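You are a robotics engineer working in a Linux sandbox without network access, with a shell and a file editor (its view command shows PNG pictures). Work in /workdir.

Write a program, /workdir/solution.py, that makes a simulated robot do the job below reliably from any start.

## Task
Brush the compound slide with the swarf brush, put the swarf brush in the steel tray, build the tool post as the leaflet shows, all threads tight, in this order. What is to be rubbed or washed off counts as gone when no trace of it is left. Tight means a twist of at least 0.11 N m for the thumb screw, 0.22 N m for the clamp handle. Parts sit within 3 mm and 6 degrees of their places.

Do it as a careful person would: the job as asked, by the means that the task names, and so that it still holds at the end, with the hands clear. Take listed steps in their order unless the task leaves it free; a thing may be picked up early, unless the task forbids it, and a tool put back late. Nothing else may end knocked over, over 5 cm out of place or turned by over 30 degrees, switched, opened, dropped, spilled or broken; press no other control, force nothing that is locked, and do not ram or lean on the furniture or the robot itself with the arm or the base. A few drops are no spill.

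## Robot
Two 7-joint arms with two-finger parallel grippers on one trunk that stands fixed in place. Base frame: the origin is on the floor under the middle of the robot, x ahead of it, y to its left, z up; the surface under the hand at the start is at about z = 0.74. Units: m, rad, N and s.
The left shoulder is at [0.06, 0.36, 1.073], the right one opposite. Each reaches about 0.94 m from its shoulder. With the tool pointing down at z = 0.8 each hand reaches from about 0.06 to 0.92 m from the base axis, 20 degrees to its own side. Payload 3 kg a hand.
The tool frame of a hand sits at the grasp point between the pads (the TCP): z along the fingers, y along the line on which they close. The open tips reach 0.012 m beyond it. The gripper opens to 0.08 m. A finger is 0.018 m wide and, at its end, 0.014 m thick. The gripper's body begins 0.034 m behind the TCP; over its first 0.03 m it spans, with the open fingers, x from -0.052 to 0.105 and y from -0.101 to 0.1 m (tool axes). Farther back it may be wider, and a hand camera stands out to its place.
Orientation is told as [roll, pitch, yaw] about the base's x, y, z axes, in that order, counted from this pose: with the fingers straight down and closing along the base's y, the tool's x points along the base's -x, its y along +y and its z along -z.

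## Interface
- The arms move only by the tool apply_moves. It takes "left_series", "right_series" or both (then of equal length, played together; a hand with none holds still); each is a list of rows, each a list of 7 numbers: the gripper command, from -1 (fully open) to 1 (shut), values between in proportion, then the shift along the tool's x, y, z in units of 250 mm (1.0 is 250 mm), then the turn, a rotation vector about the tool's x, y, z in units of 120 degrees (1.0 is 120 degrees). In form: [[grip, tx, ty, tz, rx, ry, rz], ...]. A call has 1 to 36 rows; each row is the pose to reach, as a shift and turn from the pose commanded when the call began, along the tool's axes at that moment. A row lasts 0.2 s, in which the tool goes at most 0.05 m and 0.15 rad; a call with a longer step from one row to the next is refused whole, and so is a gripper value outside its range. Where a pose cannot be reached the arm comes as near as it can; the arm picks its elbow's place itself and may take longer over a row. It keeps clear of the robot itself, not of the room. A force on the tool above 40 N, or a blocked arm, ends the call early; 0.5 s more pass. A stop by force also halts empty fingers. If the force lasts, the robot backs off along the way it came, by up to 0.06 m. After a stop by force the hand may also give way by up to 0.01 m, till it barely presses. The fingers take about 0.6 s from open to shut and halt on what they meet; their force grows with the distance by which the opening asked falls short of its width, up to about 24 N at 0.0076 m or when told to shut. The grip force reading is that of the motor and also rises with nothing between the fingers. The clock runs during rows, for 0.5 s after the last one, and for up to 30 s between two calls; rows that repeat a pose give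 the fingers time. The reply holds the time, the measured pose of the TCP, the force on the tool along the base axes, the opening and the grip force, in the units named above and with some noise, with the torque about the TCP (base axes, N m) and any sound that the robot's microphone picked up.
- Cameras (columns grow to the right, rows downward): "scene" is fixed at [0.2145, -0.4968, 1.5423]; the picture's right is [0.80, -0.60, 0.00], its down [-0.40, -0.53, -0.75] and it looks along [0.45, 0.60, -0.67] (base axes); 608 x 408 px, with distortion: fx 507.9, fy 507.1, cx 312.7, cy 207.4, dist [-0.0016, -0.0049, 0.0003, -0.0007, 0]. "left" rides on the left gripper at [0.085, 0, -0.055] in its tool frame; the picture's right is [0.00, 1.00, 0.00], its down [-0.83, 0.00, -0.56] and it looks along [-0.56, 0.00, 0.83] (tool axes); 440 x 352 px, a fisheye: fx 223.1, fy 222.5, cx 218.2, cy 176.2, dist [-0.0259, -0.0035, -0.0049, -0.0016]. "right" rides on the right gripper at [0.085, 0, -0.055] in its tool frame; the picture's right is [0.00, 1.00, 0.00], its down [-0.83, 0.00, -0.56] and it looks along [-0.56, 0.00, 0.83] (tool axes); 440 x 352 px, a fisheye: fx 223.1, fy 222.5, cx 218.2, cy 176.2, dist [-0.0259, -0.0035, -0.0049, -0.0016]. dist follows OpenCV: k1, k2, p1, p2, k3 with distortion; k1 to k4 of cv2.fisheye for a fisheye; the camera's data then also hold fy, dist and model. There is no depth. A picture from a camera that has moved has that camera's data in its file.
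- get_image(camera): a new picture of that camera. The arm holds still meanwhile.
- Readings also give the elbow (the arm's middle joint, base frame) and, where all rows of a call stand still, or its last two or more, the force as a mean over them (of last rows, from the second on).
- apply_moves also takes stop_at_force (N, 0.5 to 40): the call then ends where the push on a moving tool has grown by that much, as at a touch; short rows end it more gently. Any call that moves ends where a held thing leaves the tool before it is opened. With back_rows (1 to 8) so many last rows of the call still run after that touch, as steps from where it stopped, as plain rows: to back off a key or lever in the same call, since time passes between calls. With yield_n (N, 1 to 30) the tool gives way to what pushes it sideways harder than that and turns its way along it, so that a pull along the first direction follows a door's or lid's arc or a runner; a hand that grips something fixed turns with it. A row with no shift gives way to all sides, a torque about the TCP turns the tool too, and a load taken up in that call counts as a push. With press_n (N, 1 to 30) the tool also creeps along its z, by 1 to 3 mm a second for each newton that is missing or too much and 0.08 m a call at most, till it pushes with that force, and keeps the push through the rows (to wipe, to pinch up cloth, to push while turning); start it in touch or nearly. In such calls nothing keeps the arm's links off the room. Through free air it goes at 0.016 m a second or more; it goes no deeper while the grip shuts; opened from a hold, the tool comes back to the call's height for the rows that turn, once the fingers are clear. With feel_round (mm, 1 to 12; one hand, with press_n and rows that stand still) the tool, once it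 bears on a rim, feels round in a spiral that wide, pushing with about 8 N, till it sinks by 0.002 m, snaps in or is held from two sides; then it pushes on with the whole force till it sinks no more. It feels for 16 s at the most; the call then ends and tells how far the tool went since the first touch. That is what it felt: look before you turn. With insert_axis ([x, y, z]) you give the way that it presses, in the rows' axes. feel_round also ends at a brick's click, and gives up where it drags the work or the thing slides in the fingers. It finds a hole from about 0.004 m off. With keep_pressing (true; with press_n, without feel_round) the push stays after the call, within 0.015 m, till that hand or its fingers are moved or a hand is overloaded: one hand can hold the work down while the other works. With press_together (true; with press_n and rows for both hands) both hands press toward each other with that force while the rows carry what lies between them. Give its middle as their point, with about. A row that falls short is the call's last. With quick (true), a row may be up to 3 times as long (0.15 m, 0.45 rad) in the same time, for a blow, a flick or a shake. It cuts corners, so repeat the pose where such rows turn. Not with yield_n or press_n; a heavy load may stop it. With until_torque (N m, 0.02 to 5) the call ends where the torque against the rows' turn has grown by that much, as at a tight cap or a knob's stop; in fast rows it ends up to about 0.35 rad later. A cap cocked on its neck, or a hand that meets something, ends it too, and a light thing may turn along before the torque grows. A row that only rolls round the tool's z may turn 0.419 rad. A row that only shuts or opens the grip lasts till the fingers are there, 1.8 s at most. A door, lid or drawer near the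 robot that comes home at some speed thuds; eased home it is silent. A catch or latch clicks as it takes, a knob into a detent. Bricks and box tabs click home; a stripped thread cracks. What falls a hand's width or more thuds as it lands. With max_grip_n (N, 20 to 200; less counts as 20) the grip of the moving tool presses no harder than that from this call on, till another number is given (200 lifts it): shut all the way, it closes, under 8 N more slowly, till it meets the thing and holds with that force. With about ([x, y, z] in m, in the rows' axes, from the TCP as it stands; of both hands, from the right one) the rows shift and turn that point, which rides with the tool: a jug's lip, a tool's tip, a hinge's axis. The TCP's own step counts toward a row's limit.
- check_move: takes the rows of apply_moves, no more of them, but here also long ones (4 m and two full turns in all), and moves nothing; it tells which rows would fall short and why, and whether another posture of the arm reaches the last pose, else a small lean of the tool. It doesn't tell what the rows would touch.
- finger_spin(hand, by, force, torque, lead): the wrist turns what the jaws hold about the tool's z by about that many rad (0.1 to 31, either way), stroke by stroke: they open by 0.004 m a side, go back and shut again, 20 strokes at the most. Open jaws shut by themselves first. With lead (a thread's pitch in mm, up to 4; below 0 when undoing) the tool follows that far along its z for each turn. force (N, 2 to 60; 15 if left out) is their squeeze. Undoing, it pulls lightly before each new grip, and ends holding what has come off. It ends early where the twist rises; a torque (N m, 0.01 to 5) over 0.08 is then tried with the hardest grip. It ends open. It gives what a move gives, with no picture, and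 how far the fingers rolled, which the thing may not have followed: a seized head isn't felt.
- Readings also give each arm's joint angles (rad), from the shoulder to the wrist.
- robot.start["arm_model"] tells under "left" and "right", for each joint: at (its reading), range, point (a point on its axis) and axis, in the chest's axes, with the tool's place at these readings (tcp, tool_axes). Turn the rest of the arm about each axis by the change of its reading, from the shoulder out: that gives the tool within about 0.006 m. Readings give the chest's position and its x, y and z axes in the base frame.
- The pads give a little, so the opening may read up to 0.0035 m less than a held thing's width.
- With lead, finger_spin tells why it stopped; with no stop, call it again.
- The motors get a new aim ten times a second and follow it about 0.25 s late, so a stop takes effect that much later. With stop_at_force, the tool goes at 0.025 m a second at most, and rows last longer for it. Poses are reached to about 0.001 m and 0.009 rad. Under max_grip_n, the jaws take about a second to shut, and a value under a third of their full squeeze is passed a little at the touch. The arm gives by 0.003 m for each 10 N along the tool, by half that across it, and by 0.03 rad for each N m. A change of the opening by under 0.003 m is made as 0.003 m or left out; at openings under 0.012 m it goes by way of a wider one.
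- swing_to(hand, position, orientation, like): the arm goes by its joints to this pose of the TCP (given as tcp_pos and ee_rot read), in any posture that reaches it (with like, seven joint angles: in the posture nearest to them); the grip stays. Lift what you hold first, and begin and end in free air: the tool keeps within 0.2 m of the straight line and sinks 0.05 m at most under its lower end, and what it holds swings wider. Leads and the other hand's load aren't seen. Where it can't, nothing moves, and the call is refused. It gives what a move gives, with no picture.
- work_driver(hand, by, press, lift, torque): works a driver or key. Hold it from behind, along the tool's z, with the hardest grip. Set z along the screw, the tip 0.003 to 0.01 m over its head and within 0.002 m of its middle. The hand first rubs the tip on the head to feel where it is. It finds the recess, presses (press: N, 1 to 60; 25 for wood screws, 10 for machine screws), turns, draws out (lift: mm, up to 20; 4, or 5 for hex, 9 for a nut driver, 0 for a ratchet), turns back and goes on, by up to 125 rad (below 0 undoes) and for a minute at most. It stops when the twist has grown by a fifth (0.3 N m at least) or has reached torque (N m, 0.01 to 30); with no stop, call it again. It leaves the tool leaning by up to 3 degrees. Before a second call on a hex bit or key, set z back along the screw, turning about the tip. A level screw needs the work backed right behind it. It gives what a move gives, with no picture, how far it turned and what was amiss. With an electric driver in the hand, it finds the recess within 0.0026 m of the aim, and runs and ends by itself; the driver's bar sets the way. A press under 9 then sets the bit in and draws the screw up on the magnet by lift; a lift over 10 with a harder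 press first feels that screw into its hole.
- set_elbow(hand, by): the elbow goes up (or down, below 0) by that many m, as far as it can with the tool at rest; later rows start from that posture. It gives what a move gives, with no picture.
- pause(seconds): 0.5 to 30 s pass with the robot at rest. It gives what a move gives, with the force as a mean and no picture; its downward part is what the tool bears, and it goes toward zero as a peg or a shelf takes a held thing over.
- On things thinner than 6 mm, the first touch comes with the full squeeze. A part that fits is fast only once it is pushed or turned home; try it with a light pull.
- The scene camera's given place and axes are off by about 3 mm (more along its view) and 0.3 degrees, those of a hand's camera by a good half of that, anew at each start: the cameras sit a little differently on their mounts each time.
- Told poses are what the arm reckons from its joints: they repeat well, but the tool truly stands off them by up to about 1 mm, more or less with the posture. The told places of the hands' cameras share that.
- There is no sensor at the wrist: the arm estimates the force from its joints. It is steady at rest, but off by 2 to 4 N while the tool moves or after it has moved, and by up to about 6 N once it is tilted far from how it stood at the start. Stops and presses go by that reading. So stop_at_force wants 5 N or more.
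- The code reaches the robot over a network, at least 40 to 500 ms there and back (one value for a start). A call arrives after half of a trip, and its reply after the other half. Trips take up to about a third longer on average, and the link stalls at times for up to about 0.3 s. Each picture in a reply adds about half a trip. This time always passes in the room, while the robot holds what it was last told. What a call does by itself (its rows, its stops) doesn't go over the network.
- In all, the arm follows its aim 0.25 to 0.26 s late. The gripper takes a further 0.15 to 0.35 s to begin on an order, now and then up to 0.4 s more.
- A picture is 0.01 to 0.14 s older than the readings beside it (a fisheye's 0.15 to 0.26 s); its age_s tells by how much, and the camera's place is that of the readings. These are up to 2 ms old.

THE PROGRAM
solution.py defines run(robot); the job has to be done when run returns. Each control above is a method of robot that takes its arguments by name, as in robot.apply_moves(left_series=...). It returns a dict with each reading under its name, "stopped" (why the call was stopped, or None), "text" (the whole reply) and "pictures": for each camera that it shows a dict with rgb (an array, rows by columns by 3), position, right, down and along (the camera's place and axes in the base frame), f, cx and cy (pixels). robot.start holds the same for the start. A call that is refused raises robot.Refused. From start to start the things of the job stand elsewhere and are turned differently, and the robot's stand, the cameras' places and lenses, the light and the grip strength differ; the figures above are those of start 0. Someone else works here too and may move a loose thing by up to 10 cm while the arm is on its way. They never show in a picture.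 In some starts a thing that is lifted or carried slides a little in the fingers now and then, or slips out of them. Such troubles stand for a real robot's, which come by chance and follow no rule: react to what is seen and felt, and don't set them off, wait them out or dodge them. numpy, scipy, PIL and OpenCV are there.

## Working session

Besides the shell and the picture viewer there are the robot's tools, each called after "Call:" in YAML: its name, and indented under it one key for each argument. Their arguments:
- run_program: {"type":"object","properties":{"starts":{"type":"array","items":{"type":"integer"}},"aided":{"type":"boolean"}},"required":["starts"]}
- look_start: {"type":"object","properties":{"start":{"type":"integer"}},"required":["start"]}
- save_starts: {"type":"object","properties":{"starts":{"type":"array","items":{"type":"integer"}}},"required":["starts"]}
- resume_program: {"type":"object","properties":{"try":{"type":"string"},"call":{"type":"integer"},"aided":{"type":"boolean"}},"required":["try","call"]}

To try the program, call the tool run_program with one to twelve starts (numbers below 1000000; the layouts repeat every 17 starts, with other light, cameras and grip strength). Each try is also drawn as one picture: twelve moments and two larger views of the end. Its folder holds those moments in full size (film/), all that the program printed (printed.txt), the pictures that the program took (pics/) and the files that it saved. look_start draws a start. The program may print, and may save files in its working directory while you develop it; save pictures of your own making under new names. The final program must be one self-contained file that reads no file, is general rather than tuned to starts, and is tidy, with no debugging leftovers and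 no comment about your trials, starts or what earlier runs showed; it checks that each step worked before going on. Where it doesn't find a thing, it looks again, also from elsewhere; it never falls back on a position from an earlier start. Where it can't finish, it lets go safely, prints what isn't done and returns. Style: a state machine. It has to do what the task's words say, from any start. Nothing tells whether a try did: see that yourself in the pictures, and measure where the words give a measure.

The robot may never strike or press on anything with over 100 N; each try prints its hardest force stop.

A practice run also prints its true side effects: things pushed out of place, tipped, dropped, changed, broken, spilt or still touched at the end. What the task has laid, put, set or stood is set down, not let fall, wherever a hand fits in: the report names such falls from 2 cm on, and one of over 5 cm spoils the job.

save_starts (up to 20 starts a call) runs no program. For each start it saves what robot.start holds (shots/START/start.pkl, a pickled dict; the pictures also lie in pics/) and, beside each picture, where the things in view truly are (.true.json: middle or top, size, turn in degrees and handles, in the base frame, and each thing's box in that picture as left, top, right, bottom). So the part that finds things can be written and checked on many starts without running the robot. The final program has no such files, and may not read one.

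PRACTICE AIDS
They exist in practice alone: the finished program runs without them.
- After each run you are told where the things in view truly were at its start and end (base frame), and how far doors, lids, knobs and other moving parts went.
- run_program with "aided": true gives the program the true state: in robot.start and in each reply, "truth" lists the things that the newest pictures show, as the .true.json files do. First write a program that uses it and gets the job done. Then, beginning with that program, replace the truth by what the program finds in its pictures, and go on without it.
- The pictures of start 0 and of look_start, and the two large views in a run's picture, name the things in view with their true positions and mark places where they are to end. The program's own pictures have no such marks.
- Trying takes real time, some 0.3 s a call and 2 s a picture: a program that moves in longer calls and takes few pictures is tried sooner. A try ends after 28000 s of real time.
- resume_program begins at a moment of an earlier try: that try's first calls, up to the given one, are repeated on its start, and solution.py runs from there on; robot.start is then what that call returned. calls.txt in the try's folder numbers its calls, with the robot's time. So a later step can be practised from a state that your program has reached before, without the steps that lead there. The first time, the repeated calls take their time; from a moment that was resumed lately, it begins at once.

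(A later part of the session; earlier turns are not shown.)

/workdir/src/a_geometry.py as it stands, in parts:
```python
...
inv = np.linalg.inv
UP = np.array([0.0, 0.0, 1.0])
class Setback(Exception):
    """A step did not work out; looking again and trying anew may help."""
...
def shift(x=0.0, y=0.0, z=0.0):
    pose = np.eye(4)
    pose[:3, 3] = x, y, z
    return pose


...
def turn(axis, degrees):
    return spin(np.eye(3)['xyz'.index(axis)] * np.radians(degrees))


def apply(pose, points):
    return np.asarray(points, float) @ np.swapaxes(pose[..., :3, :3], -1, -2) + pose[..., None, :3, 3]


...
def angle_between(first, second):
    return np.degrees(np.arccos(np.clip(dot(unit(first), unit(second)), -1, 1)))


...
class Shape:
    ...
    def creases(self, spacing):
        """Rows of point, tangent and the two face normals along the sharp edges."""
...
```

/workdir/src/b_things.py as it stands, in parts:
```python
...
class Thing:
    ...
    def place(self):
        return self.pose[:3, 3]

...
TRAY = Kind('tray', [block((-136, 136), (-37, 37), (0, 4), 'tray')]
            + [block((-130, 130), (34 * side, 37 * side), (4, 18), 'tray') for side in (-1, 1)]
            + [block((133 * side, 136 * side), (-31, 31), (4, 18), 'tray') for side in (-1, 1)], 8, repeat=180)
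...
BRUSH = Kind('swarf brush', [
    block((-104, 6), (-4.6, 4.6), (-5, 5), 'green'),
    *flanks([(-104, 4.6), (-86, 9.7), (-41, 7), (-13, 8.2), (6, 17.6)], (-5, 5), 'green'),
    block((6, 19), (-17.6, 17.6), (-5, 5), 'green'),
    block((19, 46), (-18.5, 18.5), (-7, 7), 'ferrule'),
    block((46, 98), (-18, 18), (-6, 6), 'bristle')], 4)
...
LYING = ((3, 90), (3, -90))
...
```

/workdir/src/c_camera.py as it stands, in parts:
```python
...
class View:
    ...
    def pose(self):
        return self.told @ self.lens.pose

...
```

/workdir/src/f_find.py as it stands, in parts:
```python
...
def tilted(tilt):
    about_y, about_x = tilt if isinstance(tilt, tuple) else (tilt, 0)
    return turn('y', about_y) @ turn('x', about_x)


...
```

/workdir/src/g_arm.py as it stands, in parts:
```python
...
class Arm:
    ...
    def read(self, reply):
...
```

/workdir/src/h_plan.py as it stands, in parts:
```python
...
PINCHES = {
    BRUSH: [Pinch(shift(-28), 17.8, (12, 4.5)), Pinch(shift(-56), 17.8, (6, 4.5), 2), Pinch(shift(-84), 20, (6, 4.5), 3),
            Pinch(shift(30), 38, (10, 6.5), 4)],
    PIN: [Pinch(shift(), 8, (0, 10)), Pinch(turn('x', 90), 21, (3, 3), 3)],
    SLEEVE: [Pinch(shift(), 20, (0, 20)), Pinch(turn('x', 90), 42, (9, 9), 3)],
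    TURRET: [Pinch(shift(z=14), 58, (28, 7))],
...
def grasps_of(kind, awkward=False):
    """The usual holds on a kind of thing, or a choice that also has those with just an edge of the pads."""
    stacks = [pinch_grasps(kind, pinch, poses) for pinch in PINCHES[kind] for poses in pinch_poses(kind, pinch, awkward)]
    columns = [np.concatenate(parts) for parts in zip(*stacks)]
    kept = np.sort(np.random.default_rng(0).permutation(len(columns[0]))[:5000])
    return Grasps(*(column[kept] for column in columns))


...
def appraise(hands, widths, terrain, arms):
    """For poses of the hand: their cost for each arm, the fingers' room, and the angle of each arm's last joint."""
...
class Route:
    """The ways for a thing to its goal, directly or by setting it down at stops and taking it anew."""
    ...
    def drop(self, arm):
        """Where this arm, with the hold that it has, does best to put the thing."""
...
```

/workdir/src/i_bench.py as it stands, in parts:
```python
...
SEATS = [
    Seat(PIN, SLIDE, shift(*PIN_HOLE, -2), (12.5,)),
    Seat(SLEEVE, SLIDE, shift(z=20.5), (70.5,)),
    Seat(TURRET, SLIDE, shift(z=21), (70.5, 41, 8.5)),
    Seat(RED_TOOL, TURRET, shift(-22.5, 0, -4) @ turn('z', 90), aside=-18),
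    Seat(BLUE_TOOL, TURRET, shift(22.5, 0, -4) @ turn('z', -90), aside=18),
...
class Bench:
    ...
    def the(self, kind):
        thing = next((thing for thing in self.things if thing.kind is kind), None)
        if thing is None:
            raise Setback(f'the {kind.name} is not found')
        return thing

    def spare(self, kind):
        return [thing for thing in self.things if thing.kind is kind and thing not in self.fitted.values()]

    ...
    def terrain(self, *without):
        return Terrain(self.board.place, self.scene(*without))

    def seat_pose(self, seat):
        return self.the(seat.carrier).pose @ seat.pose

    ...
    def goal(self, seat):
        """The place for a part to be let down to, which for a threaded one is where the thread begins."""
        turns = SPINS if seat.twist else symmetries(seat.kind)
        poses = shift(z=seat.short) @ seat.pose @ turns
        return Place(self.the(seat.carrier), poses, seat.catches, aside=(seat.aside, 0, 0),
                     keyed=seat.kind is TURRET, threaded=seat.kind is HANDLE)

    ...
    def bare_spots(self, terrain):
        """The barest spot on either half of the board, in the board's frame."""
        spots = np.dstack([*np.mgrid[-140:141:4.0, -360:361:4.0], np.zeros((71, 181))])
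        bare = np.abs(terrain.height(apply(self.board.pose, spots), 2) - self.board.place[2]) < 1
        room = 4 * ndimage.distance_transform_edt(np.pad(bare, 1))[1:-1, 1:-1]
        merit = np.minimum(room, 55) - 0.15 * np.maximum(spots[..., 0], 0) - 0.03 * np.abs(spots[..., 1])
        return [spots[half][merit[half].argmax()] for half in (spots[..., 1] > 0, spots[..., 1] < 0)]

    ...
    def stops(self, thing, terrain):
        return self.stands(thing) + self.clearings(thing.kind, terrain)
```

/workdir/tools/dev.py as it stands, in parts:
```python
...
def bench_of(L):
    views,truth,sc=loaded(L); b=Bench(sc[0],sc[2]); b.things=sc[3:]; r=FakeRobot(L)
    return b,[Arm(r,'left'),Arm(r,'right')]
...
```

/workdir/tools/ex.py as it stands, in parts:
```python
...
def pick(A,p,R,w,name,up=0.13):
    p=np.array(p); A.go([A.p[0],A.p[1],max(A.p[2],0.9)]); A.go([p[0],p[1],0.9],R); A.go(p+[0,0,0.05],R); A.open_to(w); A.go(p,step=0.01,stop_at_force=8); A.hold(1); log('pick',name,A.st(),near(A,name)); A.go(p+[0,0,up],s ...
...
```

```bash
cd /workdir && grep -vE "confirm|truth (tray|swarf|red|blue|tool|spacing|thrust|thumb|centre|clamp|compound)|lag|elbow|swung" runs/056_start23/log.txt | awk '/FIT index/{g=1} g' | cut -c1-230 | head -120
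```

```text
[56 142s] ==== FIT index pin real 151s
[56 142s] pick index pin right cost 11.6 at pick 1.36 flaw 0.44 arrival inf tilt 37.0 grasp [ 4.51  0.   10.99] [-0.6  0.  -0.8] 8.0 21.1
[72 187s]      truth index pin err [0.8 1.3 0.5] tilt 0/0 yaw 9/-95.0 z 0.765 
[72 187s] pick index pin right cost 11.2 at pick 1.44 flaw 0.44 arrival inf tilt 37.0 grasp [ 4.51  0.   10.99] [-0.6  0.  -0.8] 8.0 21.1
[76 196s] reached  [-0.15  0.36  0.06]
[77 197s] grip index pin 7.2 for 8.0 [ 1.5 -1.9 -0.9]
[78 200s] drop stop 9.41 [744.89 -28.19 765.36] tilt 37.0 run 0 lift 0
[80 203s] hold index pin points 21 kept 0.48 slid 0.54 [ 0.06  0.27 -1.78]  opening 7.2
[80 203s]      truth index pin err [ 1.1  0.2 -0.5] tilt 0/0 yaw -165/-104.0 z 0.78 
[82 209s] sank stopped in row 19  [0.24 0.2  0.01] [ 0.8 -2.2 -1. ] 7.2
[84 212s] pick index pin left cost 4.27 at pick 0.07 flaw 2.24 arrival 1.81 tilt 12.01 grasp [ 2.49  0.   16.74] [-0.21  0.   -0.98] 8.0 21.1
[93 235s]      truth index pin err [ 0.1 -1.   0.5] tilt 0/0 yaw -165/-105.0 z 0.765 
[93 235s] pick index pin left cost 4.13 at pick 0.07 flaw 2.24 arrival 1.81 tilt 12.0 grasp [ 2.49  0.   16.74] [-0.21  0.   -0.98] 8.0 21.1
[97 243s] reached  [-0.49 -0.34  0.06]
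[98 245s] grip index pin 6.5 for 8.0 [-0.3  2.6  3.4]
[99 246s] drop goal 3.21 [829.35 105.53 779.03] tilt 11.98 run 0 lift 0
[101 250s] hold index pin points 20 kept 0.2 slid 0.51 [ 0.39  0.69 -3.85]  opening 6.5
[101 250s]      truth index pin err [ 0.4 -1.3  0.1] tilt 0/1 yaw -130/-84.0 z 0.858 
[103 259s] sank stopped in row 29  [-0.06  0.34  0.26] [-0.4  2.4  2.6] 6.5
[104 259s] hold index pin points 8 kept 0.03 slid 0.24 [-0.07 -0.14 23.03] SLID opening 6.5
[104 259s]      truth index pin err [3.5 2.6 1. ] tilt 23/1 yaw -129/-84.0 z 0.78 
[104 259s] SETBACK the index pin has given way in the fingers
[104 259s] ==== RECOVER index pin real 253s
[106 264s] drop goal 0.06 [659.9  -39.88 765.38] tilt 10.99 run 0 lift 0
[108 269s] hold index pin points 20 kept 0.28 slid 0.6 [ 0.31  0.69 -4.03]  opening 6.5
[108 269s]      truth index pin err [-0.  -1.  -0.6] tilt 23/23 yaw -120/-72.0 z 0.788 
[108 269s] drop goal 0.08 [659.9  -39.88 765.38] tilt 12.03 run 0 lift 0
[110 272s] hold index pin points 20 kept 0.05 slid 0.33 [ 0.58  0.88 -1.96]  opening 6.5
[110 272s]      truth index pin err [ 0.4 -1.1  0.2] tilt 0/1 yaw -135/-90.0 z 0.787 
[112 277s] sank stopped in row 11  [ 0.1  -0.65  6.62] [-0.3  0.1  3.6] 6.5
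[112 277s] drop goal 0.08 [659.9  -39.88 765.38] tilt 12.03 run 0 lift 0
[114 279s] hold index pin points 20 kept 0.01 slid 0.16 [ 5.15 -3.73 21.71] SLID opening 6.5
[114 279s]      truth index pin err [4.7 6.3 5.5] tilt 22/4 yaw -120/-70.0 z 0.788 
[114 279s] drop goal 0.05 [659.9  -39.88 765.38] tilt 9.65 run 0 lift 0
[116 283s] hold index pin points 20 kept 0.13 slid 0.11 [-0.23 -0.24  0.16]  opening 6.5
[116 283s]      truth index pin err [0.7 9.5 2.4] tilt 0/23 yaw -90/-39.0 z 0.785 
[118 288s] sank stopped in row 11  [-0.01  0.23 10.41] [ 0.1 -0.5  2.4] 6.5
[119 290s] peck [0.29 0.28 0.2 ] [-1.7  3.2  5.8] None
[120 292s] peck [ 0.19 -0.22  0.2 ] [-1.9  1.7  5.9] None
[121 295s] peck [0.19 0.06 0.  ] [-1.8  1.7  5.3] None
[122 297s] peck [ 0.09  0.16 -0.1 ] [-1.5  0.6  6.4] None
[123 299s] peck [0.19 0.11 0.  ] [-3.6  3.7  5.1] None
[124 301s] peck [ 0.39 -0.09  0.  ] [-1.4  0.9  5.2] None
[125 304s] peck [ 0.59 -0.19 -0.1 ] [-3.2  0.8  3.8] None
[126 306s] peck [ 0.39  0.01 -0.3 ] [-2.2  3.5  5.5] None
[127 308s] peck [ 0.19 -0.14 -0.2 ] [-2.3  0.8  7.1] None
[128 310s] peck [-0.11 -0.24 -0.3 ] [-1.   1.7  4.7] None
[129 312s] peck [-0.01  0.13 -0.4 ] [-2.2  3.6  4.7] None
[130 315s] peck [-0.11  0.03 -0.6 ] [-2.   0.8  4.3] None
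[131 317s] peck [ 0.29  0.23 -0.5 ] [-0.7  2.4  5. ] None
[132 319s] peck [-0.11  0.33 -0.5 ] [-1.1  0.1  5.7] None
[133 321s] peck [ 0.5   0.28 -0.6 ] [-3.4  0.9  5.6] None
[134 324s] peck [-0.31  0.38 -0.5 ] [-1.7  2.2  6. ] None
[135 326s] peck [-0.01 -0.02 -0.8 ] [-0.1  1.   6.2] None
[136 328s] peck [ 0.09 -0.02 -0.7 ] [-2.8  2.5  5.6] None
[137 330s] peck [ 0.2   0.36 -0.9 ] [0.2 3.7 2.4] None
[138 332s] peck [ 0.3   0.06 -0.9 ] [-3.6  1.7  4.5] None
[139 335s] peck [-0.21  0.21 -0.9 ] [0.7 1.  3.7] None
[140 337s] peck [ 0.09  0.01 -1.  ] [-1.2  0.6  3.2] None
[141 339s] peck [-0.    0.48 -1.  ] [-2.3 -0.7  4.1] None
[142 342s] peck [-0.11  0.08 -1.5 ] [-0.3  0.4  4.3] None
[143 344s] peck [ 0.19  0.63 -1.3 ] [0.1 1.6 3.9] None
[144 346s] peck [-0.01 -0.17 -1.  ] [-1.9  3.3  2.9] None
[145 348s] peck [ 0.29 -0.27 -1.2 ] [-1.2  1.   2.5] None
[146 350s] peck [ 0.19  0.23 -1.2 ] [-1.6  1.8  6.4] None
[147 353s] peck [ 0.19  0.06 -1.1 ] [-2.1 -1.3  4.5] None
[148 355s] peck [ 0.39 -0.14 -1.3 ] [-1.2  1.8  2.1] None
[149 357s] peck [-0.21  0.11 -1.4 ] [-1.3  1.8  3.6] None
[150 360s] peck [ 0.29  0.5  -1.3 ] [0.4 4.  4.6] None
[151 362s] peck [ 0.4  -0.19 -1.2 ] [-1.3 -0.6  1.8] None
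[152 364s] peck [ 0.1   0.11 -1.4 ] [-3.   0.8  3.7] None
[153 366s] peck [ 0.19  0.16 -1.8 ] [-0.3 -0.4  3.4] None
[154 371s] sank stopped in row 20  [ 0.59 -1.45 -1.79] [-0.1  0.3  3.2] 6.8
[155 371s] hold index pin points 8 kept 0.31 slid 0.37 [-0.18 -0.23  0.21]  opening 6.8
[155 371s]      truth index pin err [-0.5  1.9 -3.7] tilt 22/46 yaw -90/-25.0 z 0.765 
[159 381s] ==== SURVEY index pin real 422s
[193 450s]      truth index pin err [-2.9 -3.1 20.4] tilt 10/90 yaw -89/1.0 z 0.759 
[193 450s] found 15 missing []
[193 450s] ==== FIT index pin real 479s
[193 450s] pick index pin left cost 54.55 at pick 0.3 flaw 4.19 arrival inf tilt 0.64 grasp [ 8.27 -6.46  0.  ] [-0.79  0.62 -0.  ] 21.0 34.1
[202 494s]      truth index pin err [-2.7 -1.8 -0.4] tilt 90/90 yaw 180/1.0 z 0.759 
[202 494s] pick index pin left cost 54.51 at pick 0.3 flaw 4.19 arrival inf tilt 0.61 grasp [ 8.27 -6.46  0.  ] [-0.79  0.62 -0.  ] 21.0 34.1
[206 508s] reached  [-0.62  0.12  0.01]
[207 510s] grip index pin 19.8 for 21.0 [-0.4  2.6  1.4]
[208 512s] drop stop 66.97 [744.89 -28.18 758.37] tilt 37.98 run 0 lift 16
[210 516s] hold index pin points 26 kept 0.04 slid 0.43 [-0.45 -1.21 -0.76]  opening 19.8
[210 516s]      truth index pin err [-1.5 -0.2 -1.3] tilt 90/90 yaw -39/1.0 z 0.793 
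[212 521s] sank stopped in row 11  [-0.25  0.09  6.29] [-0.3  1.2  1. ] 19.8
[214 524s] pick index pin right cost 50.99 at pick 0.33 flaw 0.57 arrival inf tilt 0.06 grasp [-10.5   0.   -2. ] [1. 0. 0.] 8.0 21.1
[222 553s]      truth index pin err [ 0.6  0.1 -0.5] tilt 90/90 yaw 1/1.0 z 0.759 
[222 553s] pick index pin right cost 50.87 at pick 0.3 flaw 0.57 arrival inf tilt 0.02 grasp [-10.5   0.   -2. ] [1. 0. 0.] 8.0 21.1
[226 563s] reached  [ 0.43 -0.03 -0.27]
[227 564s] grip index pin 6.8 for 8.0 [3. 0. 0.]
[228 566s] drop stop 50.41 [744.89 -28.18 758.37] tilt 0.06 run 0 lift 0
[230 568s] hold index pin points 19 kept 0.16 slid 0.34 [-0.67 -0.62  3.77]  opening 6.8
[230 568s]      truth index pin err [-0.2  0.7 -0. ] tilt 90/90 yaw 179/0.0 z 0.773 
[232 575s] sank stopped in row 17  [-0.06 -0.11 -0.09] [ 0.8 -0.8  1.1] 6.8
[234 578s] pick index pin right cost 50.86 at pick 0.33 flaw 0.52 arrival inf tilt 0.06 grasp [-10.5   0.    1. ] [1. 0. 0.] 8.0 21.1
[241 601s]      truth index pin err [ 0.2  1.3 -0.5] tilt 90/90 yaw 179/0.0 z 0.759 
[241 601s] pick index pin right cost 50.83 at pick 0.3 flaw 0.52 arrival inf tilt 0.03 grasp [-10.5   0.    1. ] [1. 0. 0.] 8.0 21.1
[245 610s] reached  [-0.19  0.12  0.03]
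[246 612s] grip index pin 6.8 for 8.0 [ 1.8  1.1 -0.3]
[247 613s] drop stop 50.31 [744.89 -28.18 758.37] tilt 0.06 run 0 lift 0
[249 616s] hold index pin points 20 kept 0.11 slid 0.49 [-0.28 -0.31  4.19]  opening 6.8
[249 616s]      truth index pin err [-0.9  1.4 -0. ] tilt 90/90 yaw 90/0.0 z 0.772 
[251 622s] sank stopped in row 16  [-0.15 -0.07  0.62] [ 0.3 -0.5  0.5] 6.8
[253 625s] pick index pin right cost 50.9 at pick 0.33 flaw 0.56 arrival inf tilt 0.06 grasp [-10.5   0.    1. ] [1. 0. 0.] 8.0 21.1
[260 648s]      truth index pin err [ 0.6  0.6 -0.5] tilt 90/90 yaw -1/0.0 z 0.759 
[260 648s] pick index pin right cost 50.86 at pick 0.3 flaw 0.56 arrival inf tilt 0.01 grasp [-10.5   0.    1. ] [1. 0. 0.] 8.0 21.1
[264 658s] reached  [-0.14 -0.58  0.53]
[265 659s] grip index pin 6.8 for 8.0 [ 2.8 -0.2  0.8]
[266 661s] drop stop 50.33 [744.89 -28.18 758.37] tilt 0.06 run 0 lift 0
[268 663s] hold index pin points 22 kept 0.15 slid 0.45 [-0.31 -0.5   3.82]  opening 6.8
[268 663s]      truth index pin err [-0.9  0.4 -0.2] tilt 90/90 yaw -179/-1.0 z 0.773 
[270 670s] sank stopped in row 18  [-0.    0.19 -0.06] [ 2.1  1.  -0.6] 6.8
[272 673s] SETBACK no hold is found to bring the index pin to its place
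[272 673s] ==== RECOVER index pin real 728s
[274 676s] ==== SURVEY index pin real 730s
[308 742s]      truth index pin err [-0.1  0.1 -0.5] tilt 90/90 yaw 180/0.0 z 0.759 
[308 742s] found 15 missing []
```

```bash
cd /workdir && cat tools/dev.py tools/plan.py; cat src/b* src/e*
```

```text
import sys,glob,pickle,json,time,os
exec(''.join(open(f).read() for f in sorted(glob.glob('/workdir/src/[a-y]_*.py'))))
np.set_printoptions(precision=2,suppress=True,linewidth=170)
def grid(ims,n):
    ims=list(ims); h=max(i.shape[0] for i in ims); w=max(i.shape[1] for i in ims)
    ims=[np.pad(i,((0,h-i.shape[0]),(0,w-i.shape[1]),(0,0))) for i in ims]
    while len(ims)%n: ims.append(ims[0]*0)
    return np.vstack([np.hstack(ims[i:i+n]) for i in range(0,len(ims),n)])
def save(im,name='a'): cv2.imwrite(f'/workdir/view/{name}.png',np.ascontiguousarray(np.clip(im,0,255).astype(np.uint8)[:,:,::-1]))
CAM=np.eye(4); CAM[:3,3]=85,0,-55; _a=np.radians(34.2); CAM[:3,:3]=np.array([[0,1,0],[-np.cos(_a),0,-np.sin(_a)],[-np.sin(_a),0,np.cos(_a)]]).T
def mkview(p,lens,opening=80):
    v=View(p,lens,None); v.hand=Thing(hand_kind(opening),v.told@inv(CAM)); v.raw=p['rgb']; return v
def loadpic(f):
    p=json.load(open(f.replace('.png','.json'))); p['rgb']=cv2.imread(f)[:,:,::-1].copy(); return p
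def survey(L):
    yc,d=pickle.load(open(f'/workdir/data/L{L}.pkl','rb'))
    lenses={s:Lens(p) for s,p,t in d[:2]}
    truth={}
    for s,p,t in d:
        for x in (t['things'] if isinstance(t,dict) else t):
            if 'centre' in x: truth[(x['name'],tuple(np.round(x['centre'],2)))]=x
    return yc*1000,lenses,[mkview(p,lenses[s]) for s,p,t in d],list(truth.values())
def overlay(v,things,scene=None,centre=None,half=40,scale=4,edges=False):
    scene=things if scene is None else scene
    if centre is None: x0,y0,w,h=0,0,440,352
    else:
        c=v.project(np.array(centre,float)); x0,y0=int(c[0])-half,int(c[1])-half; w=h=2*half
    M=np.array([[scale,0,-x0*scale+scale/2-.5],[0,scale,-y0*scale+scale/2-.5]],float)
    im=cv2.warpAffine(getattr(v,'raw',v.rgb).astype(np.uint8),M,(int(w*scale),int(h*scale)),flags=cv2.INTER_CUBIC)
    for t in things:
        if t is v.hand:
            P=np.concatenate([s.creases(2)[:,0] for s in t.shapes()])
        else: P=find_edges(v,t,scene,2).points
        for u in v.project(P)@M[:,:2].T+M[:,2]: cv2.circle(im,(int(u[0]*8),int(u[1]*8)),8 if scale>2 else 4,(0,255,255),-1,cv2.LINE_AA,3)
    return im
from scipy.spatial import cKDTree
def shapefit(build,p,cases,reach=3,sigma=1.5,pose_slack=None):
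    """one GN step on the dict of params p; cases = [(thing, views, scene)]; poses are marginalised"""
    names=list(p); K=build(p); Ks=[build({**p,n:p[n]+1e-3}) for n in names]
    H=np.eye(len(names))/sigma**2; b=np.zeros(len(names))
    for thing,views,scene in cases:
        thing.kind=K; A=[];E=[]
        for v in views:
            e=find_edges(v,thing,scene,reach)
            if not len(e.points): continue
            o=thing.outline(v.eye)[:,0]; idx=cKDTree(o).query(e.points)[1]; J=[]
            for k in Ks:
                o2=Thing(k,thing.pose).outline(v.eye)[:,0]
                J.append(np.sum((o2-o)[idx]*e.slopes,1)/1e-3 if len(o2)==len(o) else np.zeros(len(idx)))
            J=np.array(J).T; J[np.abs(J)>20]=0
            A.append(np.c_[J,e.slopes,np.cross(e.points-thing.place,e.slopes)]); E.append(e)
        if not A: continue
        A=np.concatenate(A); e=Edges(*(np.concatenate([getattr(x,n) for x in E]) for n in Edges.__annotations__))
        t,s=e.match(np.zeros(len(A)),reach*0.45); W=A.T*s/4; h=W@A; g=W@t; n=len(names)
        h[n:,n:]+=np.diag(1/(LEVEL if pose_slack is None else pose_slack)**2); S=h[:n,n:]@inv(h[n:,n:]); H+=h[:n,:n]-S@h[n:,:n]; b+=g[:n]-S@g[n:]
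    d=np.linalg.solve(H,b); return {n:p[n]+x for n,x in zip(names,d)},np.sqrt(np.diag(inv(H)))
def show(p): print({k:round(float(v),1) for k,v in p.items()})
def staged(L):
    yc,lenses,views,truth=survey(L)
    slide=Thing(SLIDE,shift(770,yc+20,781)@turn('z',90) if L!=6 else shift(834,yc+17,781)@turn('z',35))
    oth=[Thing(TRAY,shift(745,yc+322,755)),Thing(BRUSH,shift(660,yc+155,768)@turn('z',-90)),Thing(BLUE_TOOL,shift(780,yc+232,768)),Thing(RED_TOOL,shift(785,yc-200,768)@turn('z',180)),Thing(WASHER,shift(660,yc-258,764))]
    if L not in(7,11,13,15): oth.append(Thing(HANDLE,shift(767,yc-275,773)))
    board=Thing(BOARD,shift(745,yc,755))
    fit({board:LEVEL,slide:LEVEL,**{l:MOUNT*1.5 for l in lenses.values()}},views,oth,(8,5,3,2))
    return yc,lenses,views,truth,board,slide,oth
NAMES={'steel tray':'tray','blue turning tool':'blue tool','red turning tool':'red tool'}
MID={'thumb screw':(0,0,-15),'compound slide':(-60,0,22.3),'tray':(0,0,9),'swarf brush':(-30,0,0),'blue tool':(3,0,0),'red tool':(3,0,0),'clamp handle':(33,0,9)}
def compare(t,truth):
    c=point_in(t.pose,MID.get(t.kind.name,(0,0,0))); best=None
    for x in truth:
        if NAMES.get(x['name'],x['name'])==t.kind.name and 'centre' in x:
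            e=c-np.array(x['centre'])*1000
            if best is None or norm(e)<norm(best[0]): best=(e,angle_between(t.pose[:3,2],UP)-x['tilt'],x)
    return best

def overview(L):
    s=pickle.load(open(f'/workdir/shots/{L}/start.pkl','rb'))
    vs=[mkview(s['pictures'][k],Lens(s['pictures'][k])) for k in('left','right')]
    pose,c=best_rectangle(vs,(1,1,-2),block((-140,140),(-360,285),(-15,0),'board'),spread_over(range(600,900,14),range(-350,350,14),755,range(-16,17,4)))
    board=Thing(BOARD,pose); o=fit({board:LEVEL,**{v.lens:MOUNT for v in vs}},vs,[],(10,6,3))
    pose,c2=best_rectangle(vs,(0,0,1),LEAFLET.shapes[0],board.pose@spread_over(range(150,300,12),range(-300,300,12),-15,range(-20,21,4)))
    lf=Thing(LEAFLET,pose); o2=fit({lf:LEVEL*2},vs,[board],(10,6,3))
    return board,lf
KINDS={k.name:k for k in (TABLE,LEAFLET,BOARD,TRAY,SLIDE,BRUSH,PIN,SLEEVE,TURRET,RED_TOOL,BLUE_TOOL,SCREW,WASHER,COLLAR,HANDLE)}
def loaded(L):
    yc,lenses,views,truth=survey(L); ths,lp=pickle.load(open('/workdir/data/found.pkl','rb'))[L]
    for k in lp: lenses[k].pose=lp[k]
    return views,truth,[Thing(KINDS[n],p) for n,p in ths]
def near(views,c,n): 
    vs=[v for v in views if v.shows(np.array([c]),[])[0]]
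    return sorted(vs,key=lambda v:norm(v.eye-c))[:n]
def label(im,t):
    im=np.ascontiguousarray(im); cv2.putText(im,str(t),(2,14),0,0.45,(255,255,255),1); return im
def trace(*a): 
    if TRACE: print(*[np.round(x,2) if isinstance(x,(np.ndarray,float)) else x for x in a])
TRACE=True
class FakeRobot:
    def __init__(s,L): s.start=pickle.load(open(f'/workdir/shots/{L}/start.pkl','rb'))
def bench_of(L):
    views,truth,sc=loaded(L); b=Bench(sc[0],sc[2]); b.things=sc[3:]; r=FakeRobot(L)
    return b,[Arm(r,'left'),Arm(r,'right')]
def offered(*a): pass
def seen(*a): pass
def swarfed(*a): pass
def notes(t): return t
import builtins; builtins._G=globals()
_SHARED = {f'k{k.name}': k for k in globals().copy().values() if isinstance(k, Kind)} | {f's{i}': s for i, s in enumerate(SEATS)}
def state(run,n):
    u=pickle.Unpickler(open(f'/workdir/runs/{run}/state{n:04d}.pkl','rb')); u.persistent_load=lambda n: None if n=='robot' else _SHARED[n]
    job=Job.__new__(Job); d,name=u.load(); job.__dict__.update(d); return job
def pics(run,job,a,b):
    out=[]; f=open(f'/workdir/runs/{run}/views.pkl','rb')
    while f.peek(1):
        m=pickle.load(f)
        if a<=m['n']<=b:
            v=View.__new__(View); v.lens=job.arms[m['side']=='right'].lens; v.hand=Thing(hand_kind(m['opening']),m['hand']); v.told=m['told']; v.rgb=cv2.imdecode(m['rgb'],1).astype(np.float32); v.n=m['n']; v.colours=None; v.m=m; out.append(v)
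    return out
exec(open('/workdir/tools/dev.py').read())
TRACE=False
nod=lambda *s: np.zeros(s)
def one(L):
    b,arms=bench_of(L); out=[]; t0=time.time()
    def bring(th,goal,keep=False):
        s=th.kind.name.split()[-1 if th.kind not in(RED_TOOL,BLUE_TOOL) else 0][:3]+':'; p0=point_in(inv(b.board.pose),th.place).round().astype(int).tolist()
        try:
            for hop in range(4):
                T=b.terrain(th); R=Route(th.kind,goal,b.stops(th,T),T,arms,nod)
                p=R.pick(th)
                if p is None or p.drag is not None: raise Setback("nopick" if p is None else "drag")
                arm,G,hand,w=p.arm,inv(p.hold),p.hand,p.width; arm.load=th; arm.hold=inv(G); arm.width=w; arm.square=True
                c=appraise(hand[None],np.array([w]),T,[arm])[0][0,0]
                d=R.drop(arm); place,pose=d.place,d.local; th.pose=place.anchor.pose@pose; h2=th.pose@G; arm.load=None
                c2=appraise(h2[None],np.array([w]),T,[arm])[0][0,0]
                s+=f"{arm.side[0]}{angle_between(hand[:3,2],-UP):.0f}/{angle_between(h2[:3,2],-UP):.0f}"+(f"({c:.0f},{c2:.0f})" if max(c,c2)>3 else '')+('' if w==PINCHES[th.kind][0].width else f'w{w:.0f}')+('' if R.grasps is grasps_of(th.kind) else f'AWK{R.grasps.costs[np.argmin(np.abs(R.grasps.poses-G).sum((1,2)))]:.1f}')+(f'^{d.lift}' if d.lift else '')+('' if place is goal else '>S>' if place.catches else '>F>')
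                if place is goal: break
        except Setback as e: s+='FAIL'+str(e)[:8]+str(p0); th.pose=goal.anchor.pose@goal.poses[0]
        out.append(s)
    br=b.the(BRUSH); p=br.pose; bring(br,b.sweep(b.terrain(br))); br.pose=p; bring(br,b.tray_place())
    for seat in SEATS:
        th=b.spare(seat.kind)[0]; bring(th,b.goal(seat)); b.fitted[seat]=th
        if seat.kind is TURRET: th.pose=b.seat_pose(seat)
        if seat.twist:
            T=b.terrain(th); t=Table(Place(th,SPINS,threaded=True),grasps_of(th.kind),T,arms); c,i=cheapest((t.costs+grasps_of(th.kind).costs[:,None])[:,:,:(1 if seat.kind is HANDLE else 24)])
            out[-1]+=f'[{t.runs[i]*15}@{angle_between(t.hands[i[1:]][:3,2],-UP):.0f},{c:.0f}]'; th.pose=b.seat_pose(seat)
    print(f'L{L} {time.time()-t0:.0f}s',' '.join(out),flush=True)
from multiprocessing import Pool
cv2.setNumThreads(1)
t=time.time(); print({k.name:len(grasps_of(k).poses) for k in PINCHES},time.time()-t)
Pool(2).map(one,list(map(int,sys.argv[1].split(','))) if len(sys.argv)>1 else range(17),1)


# ---------------------------------------------------------------- the things of the job

@dataclass(eq=False)
class Kind:
    """The build of one sort of thing, in its own frame: z up when it stands as it is meant to.

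    It rests on a flat top at the tilts in rests, and may be met at those in leans; a tilt is about y, or a
    pair about y and x. It looks the same again after a turn of repeat about z, which is 0 for round things.
    """
    name: str
    shapes: list
    spacing: float = 3.0
    rests: tuple = (0,)
    leans: tuple = ()
    repeat: float = 360

    @cached_property
    def creases(self):
        """The sharp edges, without those where a shape runs flush into another of its look."""
        kept = []
        for shape in self.shapes:
            rows, alike = shape.creases(self.spacing), [other for other in self.shapes if other.look == shape.look]
            points, _, first, second = rows.transpose(1, 0, 2)
            ahead, left, right = (np.min([other.distance(points + 0.3 * way) for other in alike], 0) < 0
                                  for way in (first + second, first - second, second - first))
            kept.append(rows[ahead | ~(left | right) | (dot(first, second) > 0.5)])
        return np.concatenate(kept)

    @cached_property
    def skin(self):
        """Surface points, their normals and the look at each."""
        patches = [shape.skin(self.spacing) for shape in self.shapes]
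        looks = np.concatenate([shape.looks_at(rows[:, 0]) for shape, rows in zip(self.shapes, patches)])
        points, normals = np.concatenate(patches).transpose(1, 0, 2)
        bare = np.min([shape.distance(points + 0.3 * unit(normals)) for shape in self.shapes], 0) > 0
        return points[bare], normals[bare], looks[bare]

    @cached_property
    def radius(self):
        return max(norm(shape.corners()).max() for shape in self.shapes)


@dataclass(eq=False)
class Thing:
    kind: Kind
    pose: np.ndarray

    @property
    def place(self):
        return self.pose[:3, 3]

    def shapes(self):
        return [shape.moved(self.pose) for shape in self.kind.shapes]

    def outline(self, eye):
        """Rows of point, tangent and two normals along all lines that may show as edges."""
        eye = point_in(inv(self.pose), eye)
        rows = np.concatenate([self.kind.creases] + [s.limbs(eye, self.kind.spacing) for s in self.kind.shapes])
        rows = rows @ self.pose[:3, :3].T
        rows[:, 0] += self.place
        return rows


def board_shapes():
    shapes = [block((-140, 140), (-360, 360), (-15, 0), 'board'),
              block((-99, -71), (-125.6, 34.4), (0, 15.5), 'fixture', [(*at, 4.1) for at in RACK_HOLES]),
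              block((-99, -71), (-169.6, -141.6), (0, 7.5), 'fixture', [(*PIN_STAND, 4.2)]),
              post((0, 9), 5.7, 'fixture', at=HANDLE_PEG)]
    shapes += [post((0, 8), 5.1, 'fixture', at=at) for at in PEGS]
    for x, y in itertools.product((-1, 1), repeat=2):
        shapes += [block((25 + 14 * x, 25 + 44 * x), (-10.3 + 74 * y, -10.3 + 84 * y), (0, 5.5), 'fixture'),
                   block((25 + 34 * x, 25 + 44 * x), (-10.3 + 54 * y, -10.3 + 74 * y), (0, 5.5), 'fixture')]
    for (x, y), along in itertools.product(((35, 231.5), (40, -200.3)), (-25, 25)):
        shapes.append(block((x + along - 4, x + along + 4), (y - 13, y + 13), (0, 7), 'fixture'))
    return shapes + [block((-105.5, -64.5), (y - 4, y + 4), (0, 6), 'fixture') for y in (122, 227)]


def turning_tool(colour):
    return Kind(f'{colour} tool', [block((-52, 44), (-6, 6), (-6, 6), colour),
                                   block((44, 56), (-5, 6), (-6, 5), 'tip')], 4)


RACK_HOLES = [(-85, 20.4), (-85, -23.6), (-85, -67.6), (-85, -111.6)]
PIN_STAND = (-85, -155.6)
PEGS = [(-85, -205.6), (-85, -257.8), (-85, -312.6)]
HANDLE_PEG = (21.3, -275.2)
HANDLE_BALL = (70, 0, 26)
PIN_HOLE = (-19, -19)
SCREW_HOLES = [(22.5, 22.5), (-22.5, -22.5), (22.5, -22.5), (-22.5, 22.5)]
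TABLE_TOP = -15

TABLE = Kind('table', [block((-200, 400), (-800, 800), (-50, TABLE_TOP), 'table')], 50)
LEAFLET = Kind('leaflet', [block((-211, 211), (0, 302), (-2, 0), 'paper').moved(foot @ turn('x', 62))
                           for foot in (turn('z', -90), shift(284) @ turn('z', 90))], 12)
BOARD = Kind('board', board_shapes(), 7)
TRAY = Kind('tray', [block((-136, 136), (-37, 37), (0, 4), 'tray')]
            + [block((-130, 130), (34 * side, 37 * side), (4, 18), 'tray') for side in (-1, 1)]
            + [block((133 * side, 136 * side), (-31, 31), (4, 18), 'tray') for side in (-1, 1)], 8, repeat=180)
SLIDE = Kind('compound slide', [
    block((-105, 45), (-35, 35), (-13, 0), 'slide', [(*PIN_HOLE, 4.2)]),
    block((-101, 41), (-30.5, 30.5), (-26, -13), 'dark'),
    post((0, 70.5), 6, 'chrome'),
    rod((-105, 0, -12), (-121.5, 0, -12), 12, 'chrome'),
    block((-135, -129), (-29, 29), (-16.5, -7.5), 'chrome'),
    rod((-135, 22.3, -12), (-165, 22.3, -12), 4, 'chrome')], 5)
BRUSH = Kind('swarf brush', [
    block((-104, 6), (-4.6, 4.6), (-5, 5), 'green'),
    *flanks([(-104, 4.6), (-86, 9.7), (-41, 7), (-13, 8.2), (6, 17.6)], (-5, 5), 'green'),
    block((6, 19), (-17.6, 17.6), (-5, 5), 'green'),
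    block((19, 46), (-18.5, 18.5), (-7, 7), 'ferrule'),
    block((46, 98), (-18, 18), (-6, 6), 'bristle')], 4)
PIN = Kind('index pin', [post((-10.5, 10.5), 3.6, 'chrome')], 1.6, (0, 90), (45,), 0)
SLEEVE = Kind('centre sleeve', [post((-20.5, 20.5), 9.6, 'brass', 6.4)], 3, (0, 90), (25, 65), 0)
TURRET = Kind('tool turret', [
    block((-29, 29), (-29, 29), (7, 21), 'dark', [(0, 0, 10.1)] + [(*at, 4) for at in SCREW_HOLES]),
    block((-16, 16), (-16, 16), (-10, 7), 'dark'),
    block((-29, 29), (-29, 29), (-21, -10), 'dark', [(0, 0, 10.1)])],
    4, (0,), (15,), 90)
TOOLS = RED_TOOL, BLUE_TOOL = turning_tool('red'), turning_tool('blue')
SCREW = Kind('thumb screw', [post((-5.6, 5.4), 8.7, 'chrome'), post((-35.5, -5.6), 3.6, 'dark')],
             2.5, (0, 80.2, 180), (25, 50, 65, 95, 110), 0)
WASHER = Kind('thrust washer', [post((-1.7, 1.7), 12.8, 'brass', 6.1)], 2.5, (0,), (25, 50), 0)
COLLAR = Kind('spacing collar', [post((-6.8, 6.8), 11.6, 'chrome', 6.3)], 2.5, (0, 90), (22, 45, 68), 0)
HANDLE = Kind('clamp handle', [
    post((-18, 0), 13.7, 'dark'),
    post((0, 18), 12.1, 'dark'),
    rod((12, 0, 10.9), (62, 0, 23.2), 3.4, 'chrome'),
    ball(HANDLE_BALL, 9.7, 'dark')], 3, (), (5, 40, 165, (0, 90), (0, -90), (-9, 90), (-9, -90), (0, 135), (0, -135)))
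LEVER = Kind('lever of the clamp handle', HANDLE.shapes[2:], 2)
LYING = ((3, 90), (3, -90))
REVERSIBLE = (PIN, SLEEVE, WASHER, COLLAR)

# Where the board's holes, pegs and bars hold things.
STANDS = {SCREW: [shift(*at, 36) for at in RACK_HOLES], PIN: [shift(*PIN_STAND, 10.5)],
          SLEEVE: [shift(*PEGS[0], 20.5)], WASHER: [shift(*PEGS[1], 8.6)], COLLAR: [shift(*PEGS[2], 7)],
          HANDLE: [shift(*HANDLE_PEG, 19)], BRUSH: [shift(-85, 156, 13.5) @ turn('z', -90)]}


# ---------------------------------------------------------------- the gripper, in its tool frame

WIDE_OPEN = 80.0
BACK_OFF = 28
PAD_MIDDLE, PAD_HALF = np.array([0, 2.9]), np.array([8.5, 8.5])
PADS = Kind('pads', [block((-8.6, 8.6), (40.3 * side, 49.4 * side), (-6.2, 9.4), 'hand') for side in (-1, 1)], 2)
HOUSING = [block((-20.5, 20.5), (-101, 101), (-107, -34), 'hand'), block((-52, -20), (-15, 15), (-78, -45), 'hand')]
CAMERA = block((-13, 13), (-15, 15), (-28, 0), 'hand').moved(shift(85, 0, -55) @ turn('y', -34))
BODY = Kind('hand', HOUSING + [
    CAMERA, CAMERA.moved(shift(z=-BACK_OFF)), post((-125, -109), 90, 'hand'),
    block((-30, 30), (-12, 12), (-10, 0), 'hand').moved(shift(52, 0, -77) @ turn('y', -19))], 11)
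BODY_POINTS = np.vstack([BODY.skin[0][BODY.skin[1][:, 2] > -1], BODY.creases[BODY.creases[:, 2:, 2].max(1) > 0.5, 0]])


def hand_kind(opening):
    """What a hand's own camera sees of it."""
    shapes, inner = list(HOUSING), opening / 2
    for side in (-1, 1):
        slant = block((-9, 9), (-6, 6), (-15, 15), 'hand').moved(shift(0, side * (inner + 14), -14) @ turn('x', 35 * side))
        shapes += [block((-9, 9), (side * inner, side * (inner + 14)), (-9, 12.2), 'hand'), slant,
                   block((-10, 10), (side * (inner + 10), side * (inner + 27)), (-34, -24), 'hand')]
    return Kind('hand', shapes)


def finger_points(shut, opened):
    """Points round the room that the fingers need to come in along z and to go between two openings."""
    inner, outer = shut / 2 + 1, opened / 2 + 14
    profile = [(y, 12.2) for y in np.linspace(inner, outer, 5)] + [(inner, z) for z in (4, -4, -12, -23)]
    profile += [(outer + wider, z) for wider, z in ((0, 6), (0, -1), (4, -8), (9, -15), (13, -23), (13, -30))]
    points = [(x, y, z) for x in (-9, -3, 3, 9) for y, z in profile]
    points += itertools.product((-9, 9), (inner + 5, inner + 10), (6, 0, -6, -13, -21))
    return np.vstack([points, np.multiply(points, (1, -1, 1))])
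```

```bash
cd /workdir && export OMP_NUM_THREADS=1 OPENBLAS_NUM_THREADS=1 && cat > tools/dropped.py <<'EOF'
"""route of each part when it lies dropped on the bare board"""
exec(open('/workdir/tools/dev.py').read())
TRACE=False
nod=lambda *s: np.zeros(s)
def one(L):
    b,arms=bench_of(L); out=[]; t0=time.time()
    def bring(th,goal):
        s=''
        try:
            for hop in range(4):
                T=b.terrain(th); R=Route(th.kind,goal,b.stops(th,T),T,arms,nod)
                p=R.pick(th)
                if p is None or p.drag is not None: raise Setback("nopick" if p is None else "drag")
                arm,G,hand,w=p.arm,inv(p.hold),p.hand,p.width; arm.load=th; arm.hold=inv(G); arm.width=w; arm.square=True
                c=appraise(hand[None],np.array([w]),T,[arm])[0][0,0]
                d=R.drop(arm); place,pose=d.place,d.local; th.pose=place.anchor.pose@pose; h2=th.pose@G; arm.load=None
                c2=appraise(h2[None],np.array([w]),T,[arm])[0][0,0]
                s+=f"{arm.side[0]}{angle_between(hand[:3,2],-UP):.0f}/{angle_between(h2[:3,2],-UP):.0f}"+(f"({c:.0f},{c2:.0f})" if max(c,c2)>3 else '')+('' if w==PINCHES[th.kind][0].width else f'w{w:.0f}')+('' if R.grasps is grasps_of(th.kind) else 'AWK')+(f'^{d.lift}' if d.lift else '')+('' if place is goal else '>S>' if place.catches else '>F>')
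                if place is goal: break
            else: s+='DEADEND'
        except Setback as e: s+='FAIL'+str(e)[:8]
        return s
    br=b.the(BRUSH); br.pose=b.the(TRAY).pose@shift(z=11)
    for i,seat in enumerate(SEATS):
        th=b.spare(seat.kind)[0]
        if th.kind.name.split()[-1] in sys.argv[2].split(',') and i not in (5,6,7):
            for rest in (th.kind.rests or LYING):
                spot=b.bare_spots(b.terrain(th))[L%2]; pose=turn('z',40)@tilted(rest)
                th.pose=b.board.pose@shift(*spot-apply(pose,th.kind.creases[:,0])[:,2].min()*UP)@pose
                out.append(f'{th.kind.name.split()[-1][:3]}{rest}:'+bring(th,b.goal(seat)))
        b.fitted[seat]=th; th.pose=b.seat_pose(seat)
    print(f'L{L} {time.time()-t0:.0f}s',' '.join(out),flush=True)
from multiprocessing import Pool
cv2.setNumThreads(1)
if len(sys.argv)>3: exec(open(sys.argv[3]).read())
Pool(2).map(one,list(map(int,sys.argv[1].split(','))),1)
EOF
time python3 tools/dropped.py 6,0,2,3 pin,sleeve,screw,washer,collar,handle
```

```text
L0 81s pin0:l0/0 pin90:r38/52AWK>F>l0/0 sle0:l0/0 sle90:r38/52 scr0:l0/0 scr80.2:l28/52 scr180:l60/40w8>F>r20/60 was0:l0/0 col0:l0/0 col90:l30/60(0,3)>S>l12/12 han(3, 90):l3/3>F>l53/37 han(3, -90):l53/37
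L6 129s pin0:l12/12 pin90:l0/0AWK>F>l0/0AWK>F>l0/0AWK>F>l0/0AWK>F>DEADEND sle0:l12/12 sle90:l45/45 scr0:l0/0 scr80.2:l18/10>F>l20/60 scr180:l60/40w8>F>r5/5>F>l20/60 was0:l0/0>F>l5/5 col0:l5/5 col90:l30/60>S>l12/12 han(3, 90):l3/3>F>l53/37 han(3, -90):l53/37
L2 77s pin0:l0/0 pin90:r30/60AWK>F>l0/0 sle0:l0/0 sle90:r38/52 scr0:l0/0 scr80.2:l28/52 scr180:l60/40(2,3)w8^2>F>r20/60 was0:l0/0 col0:l0/0 col90:l30/60(0,3)>S>r20/20 han(3, 90):l3/3>F>l45/45 han(3, -90):l45/45
L3 97s pin0:r12/12 pin90:r30/60AWK>F>r12/12 sle0:r12/12 sle90:r38/52 scr0:r0/0 scr80.2:r20/60 scr180:l60/40(4,4)w8AWK>F>r20/60 was0:r0/0 col0:r0/0 col90:r30/60>S>r0/0 han(3, 90):r45/45 han(3, -90):r45/45
real	3m46.324s
user	6m9.979s
sys	0m9.026s
```

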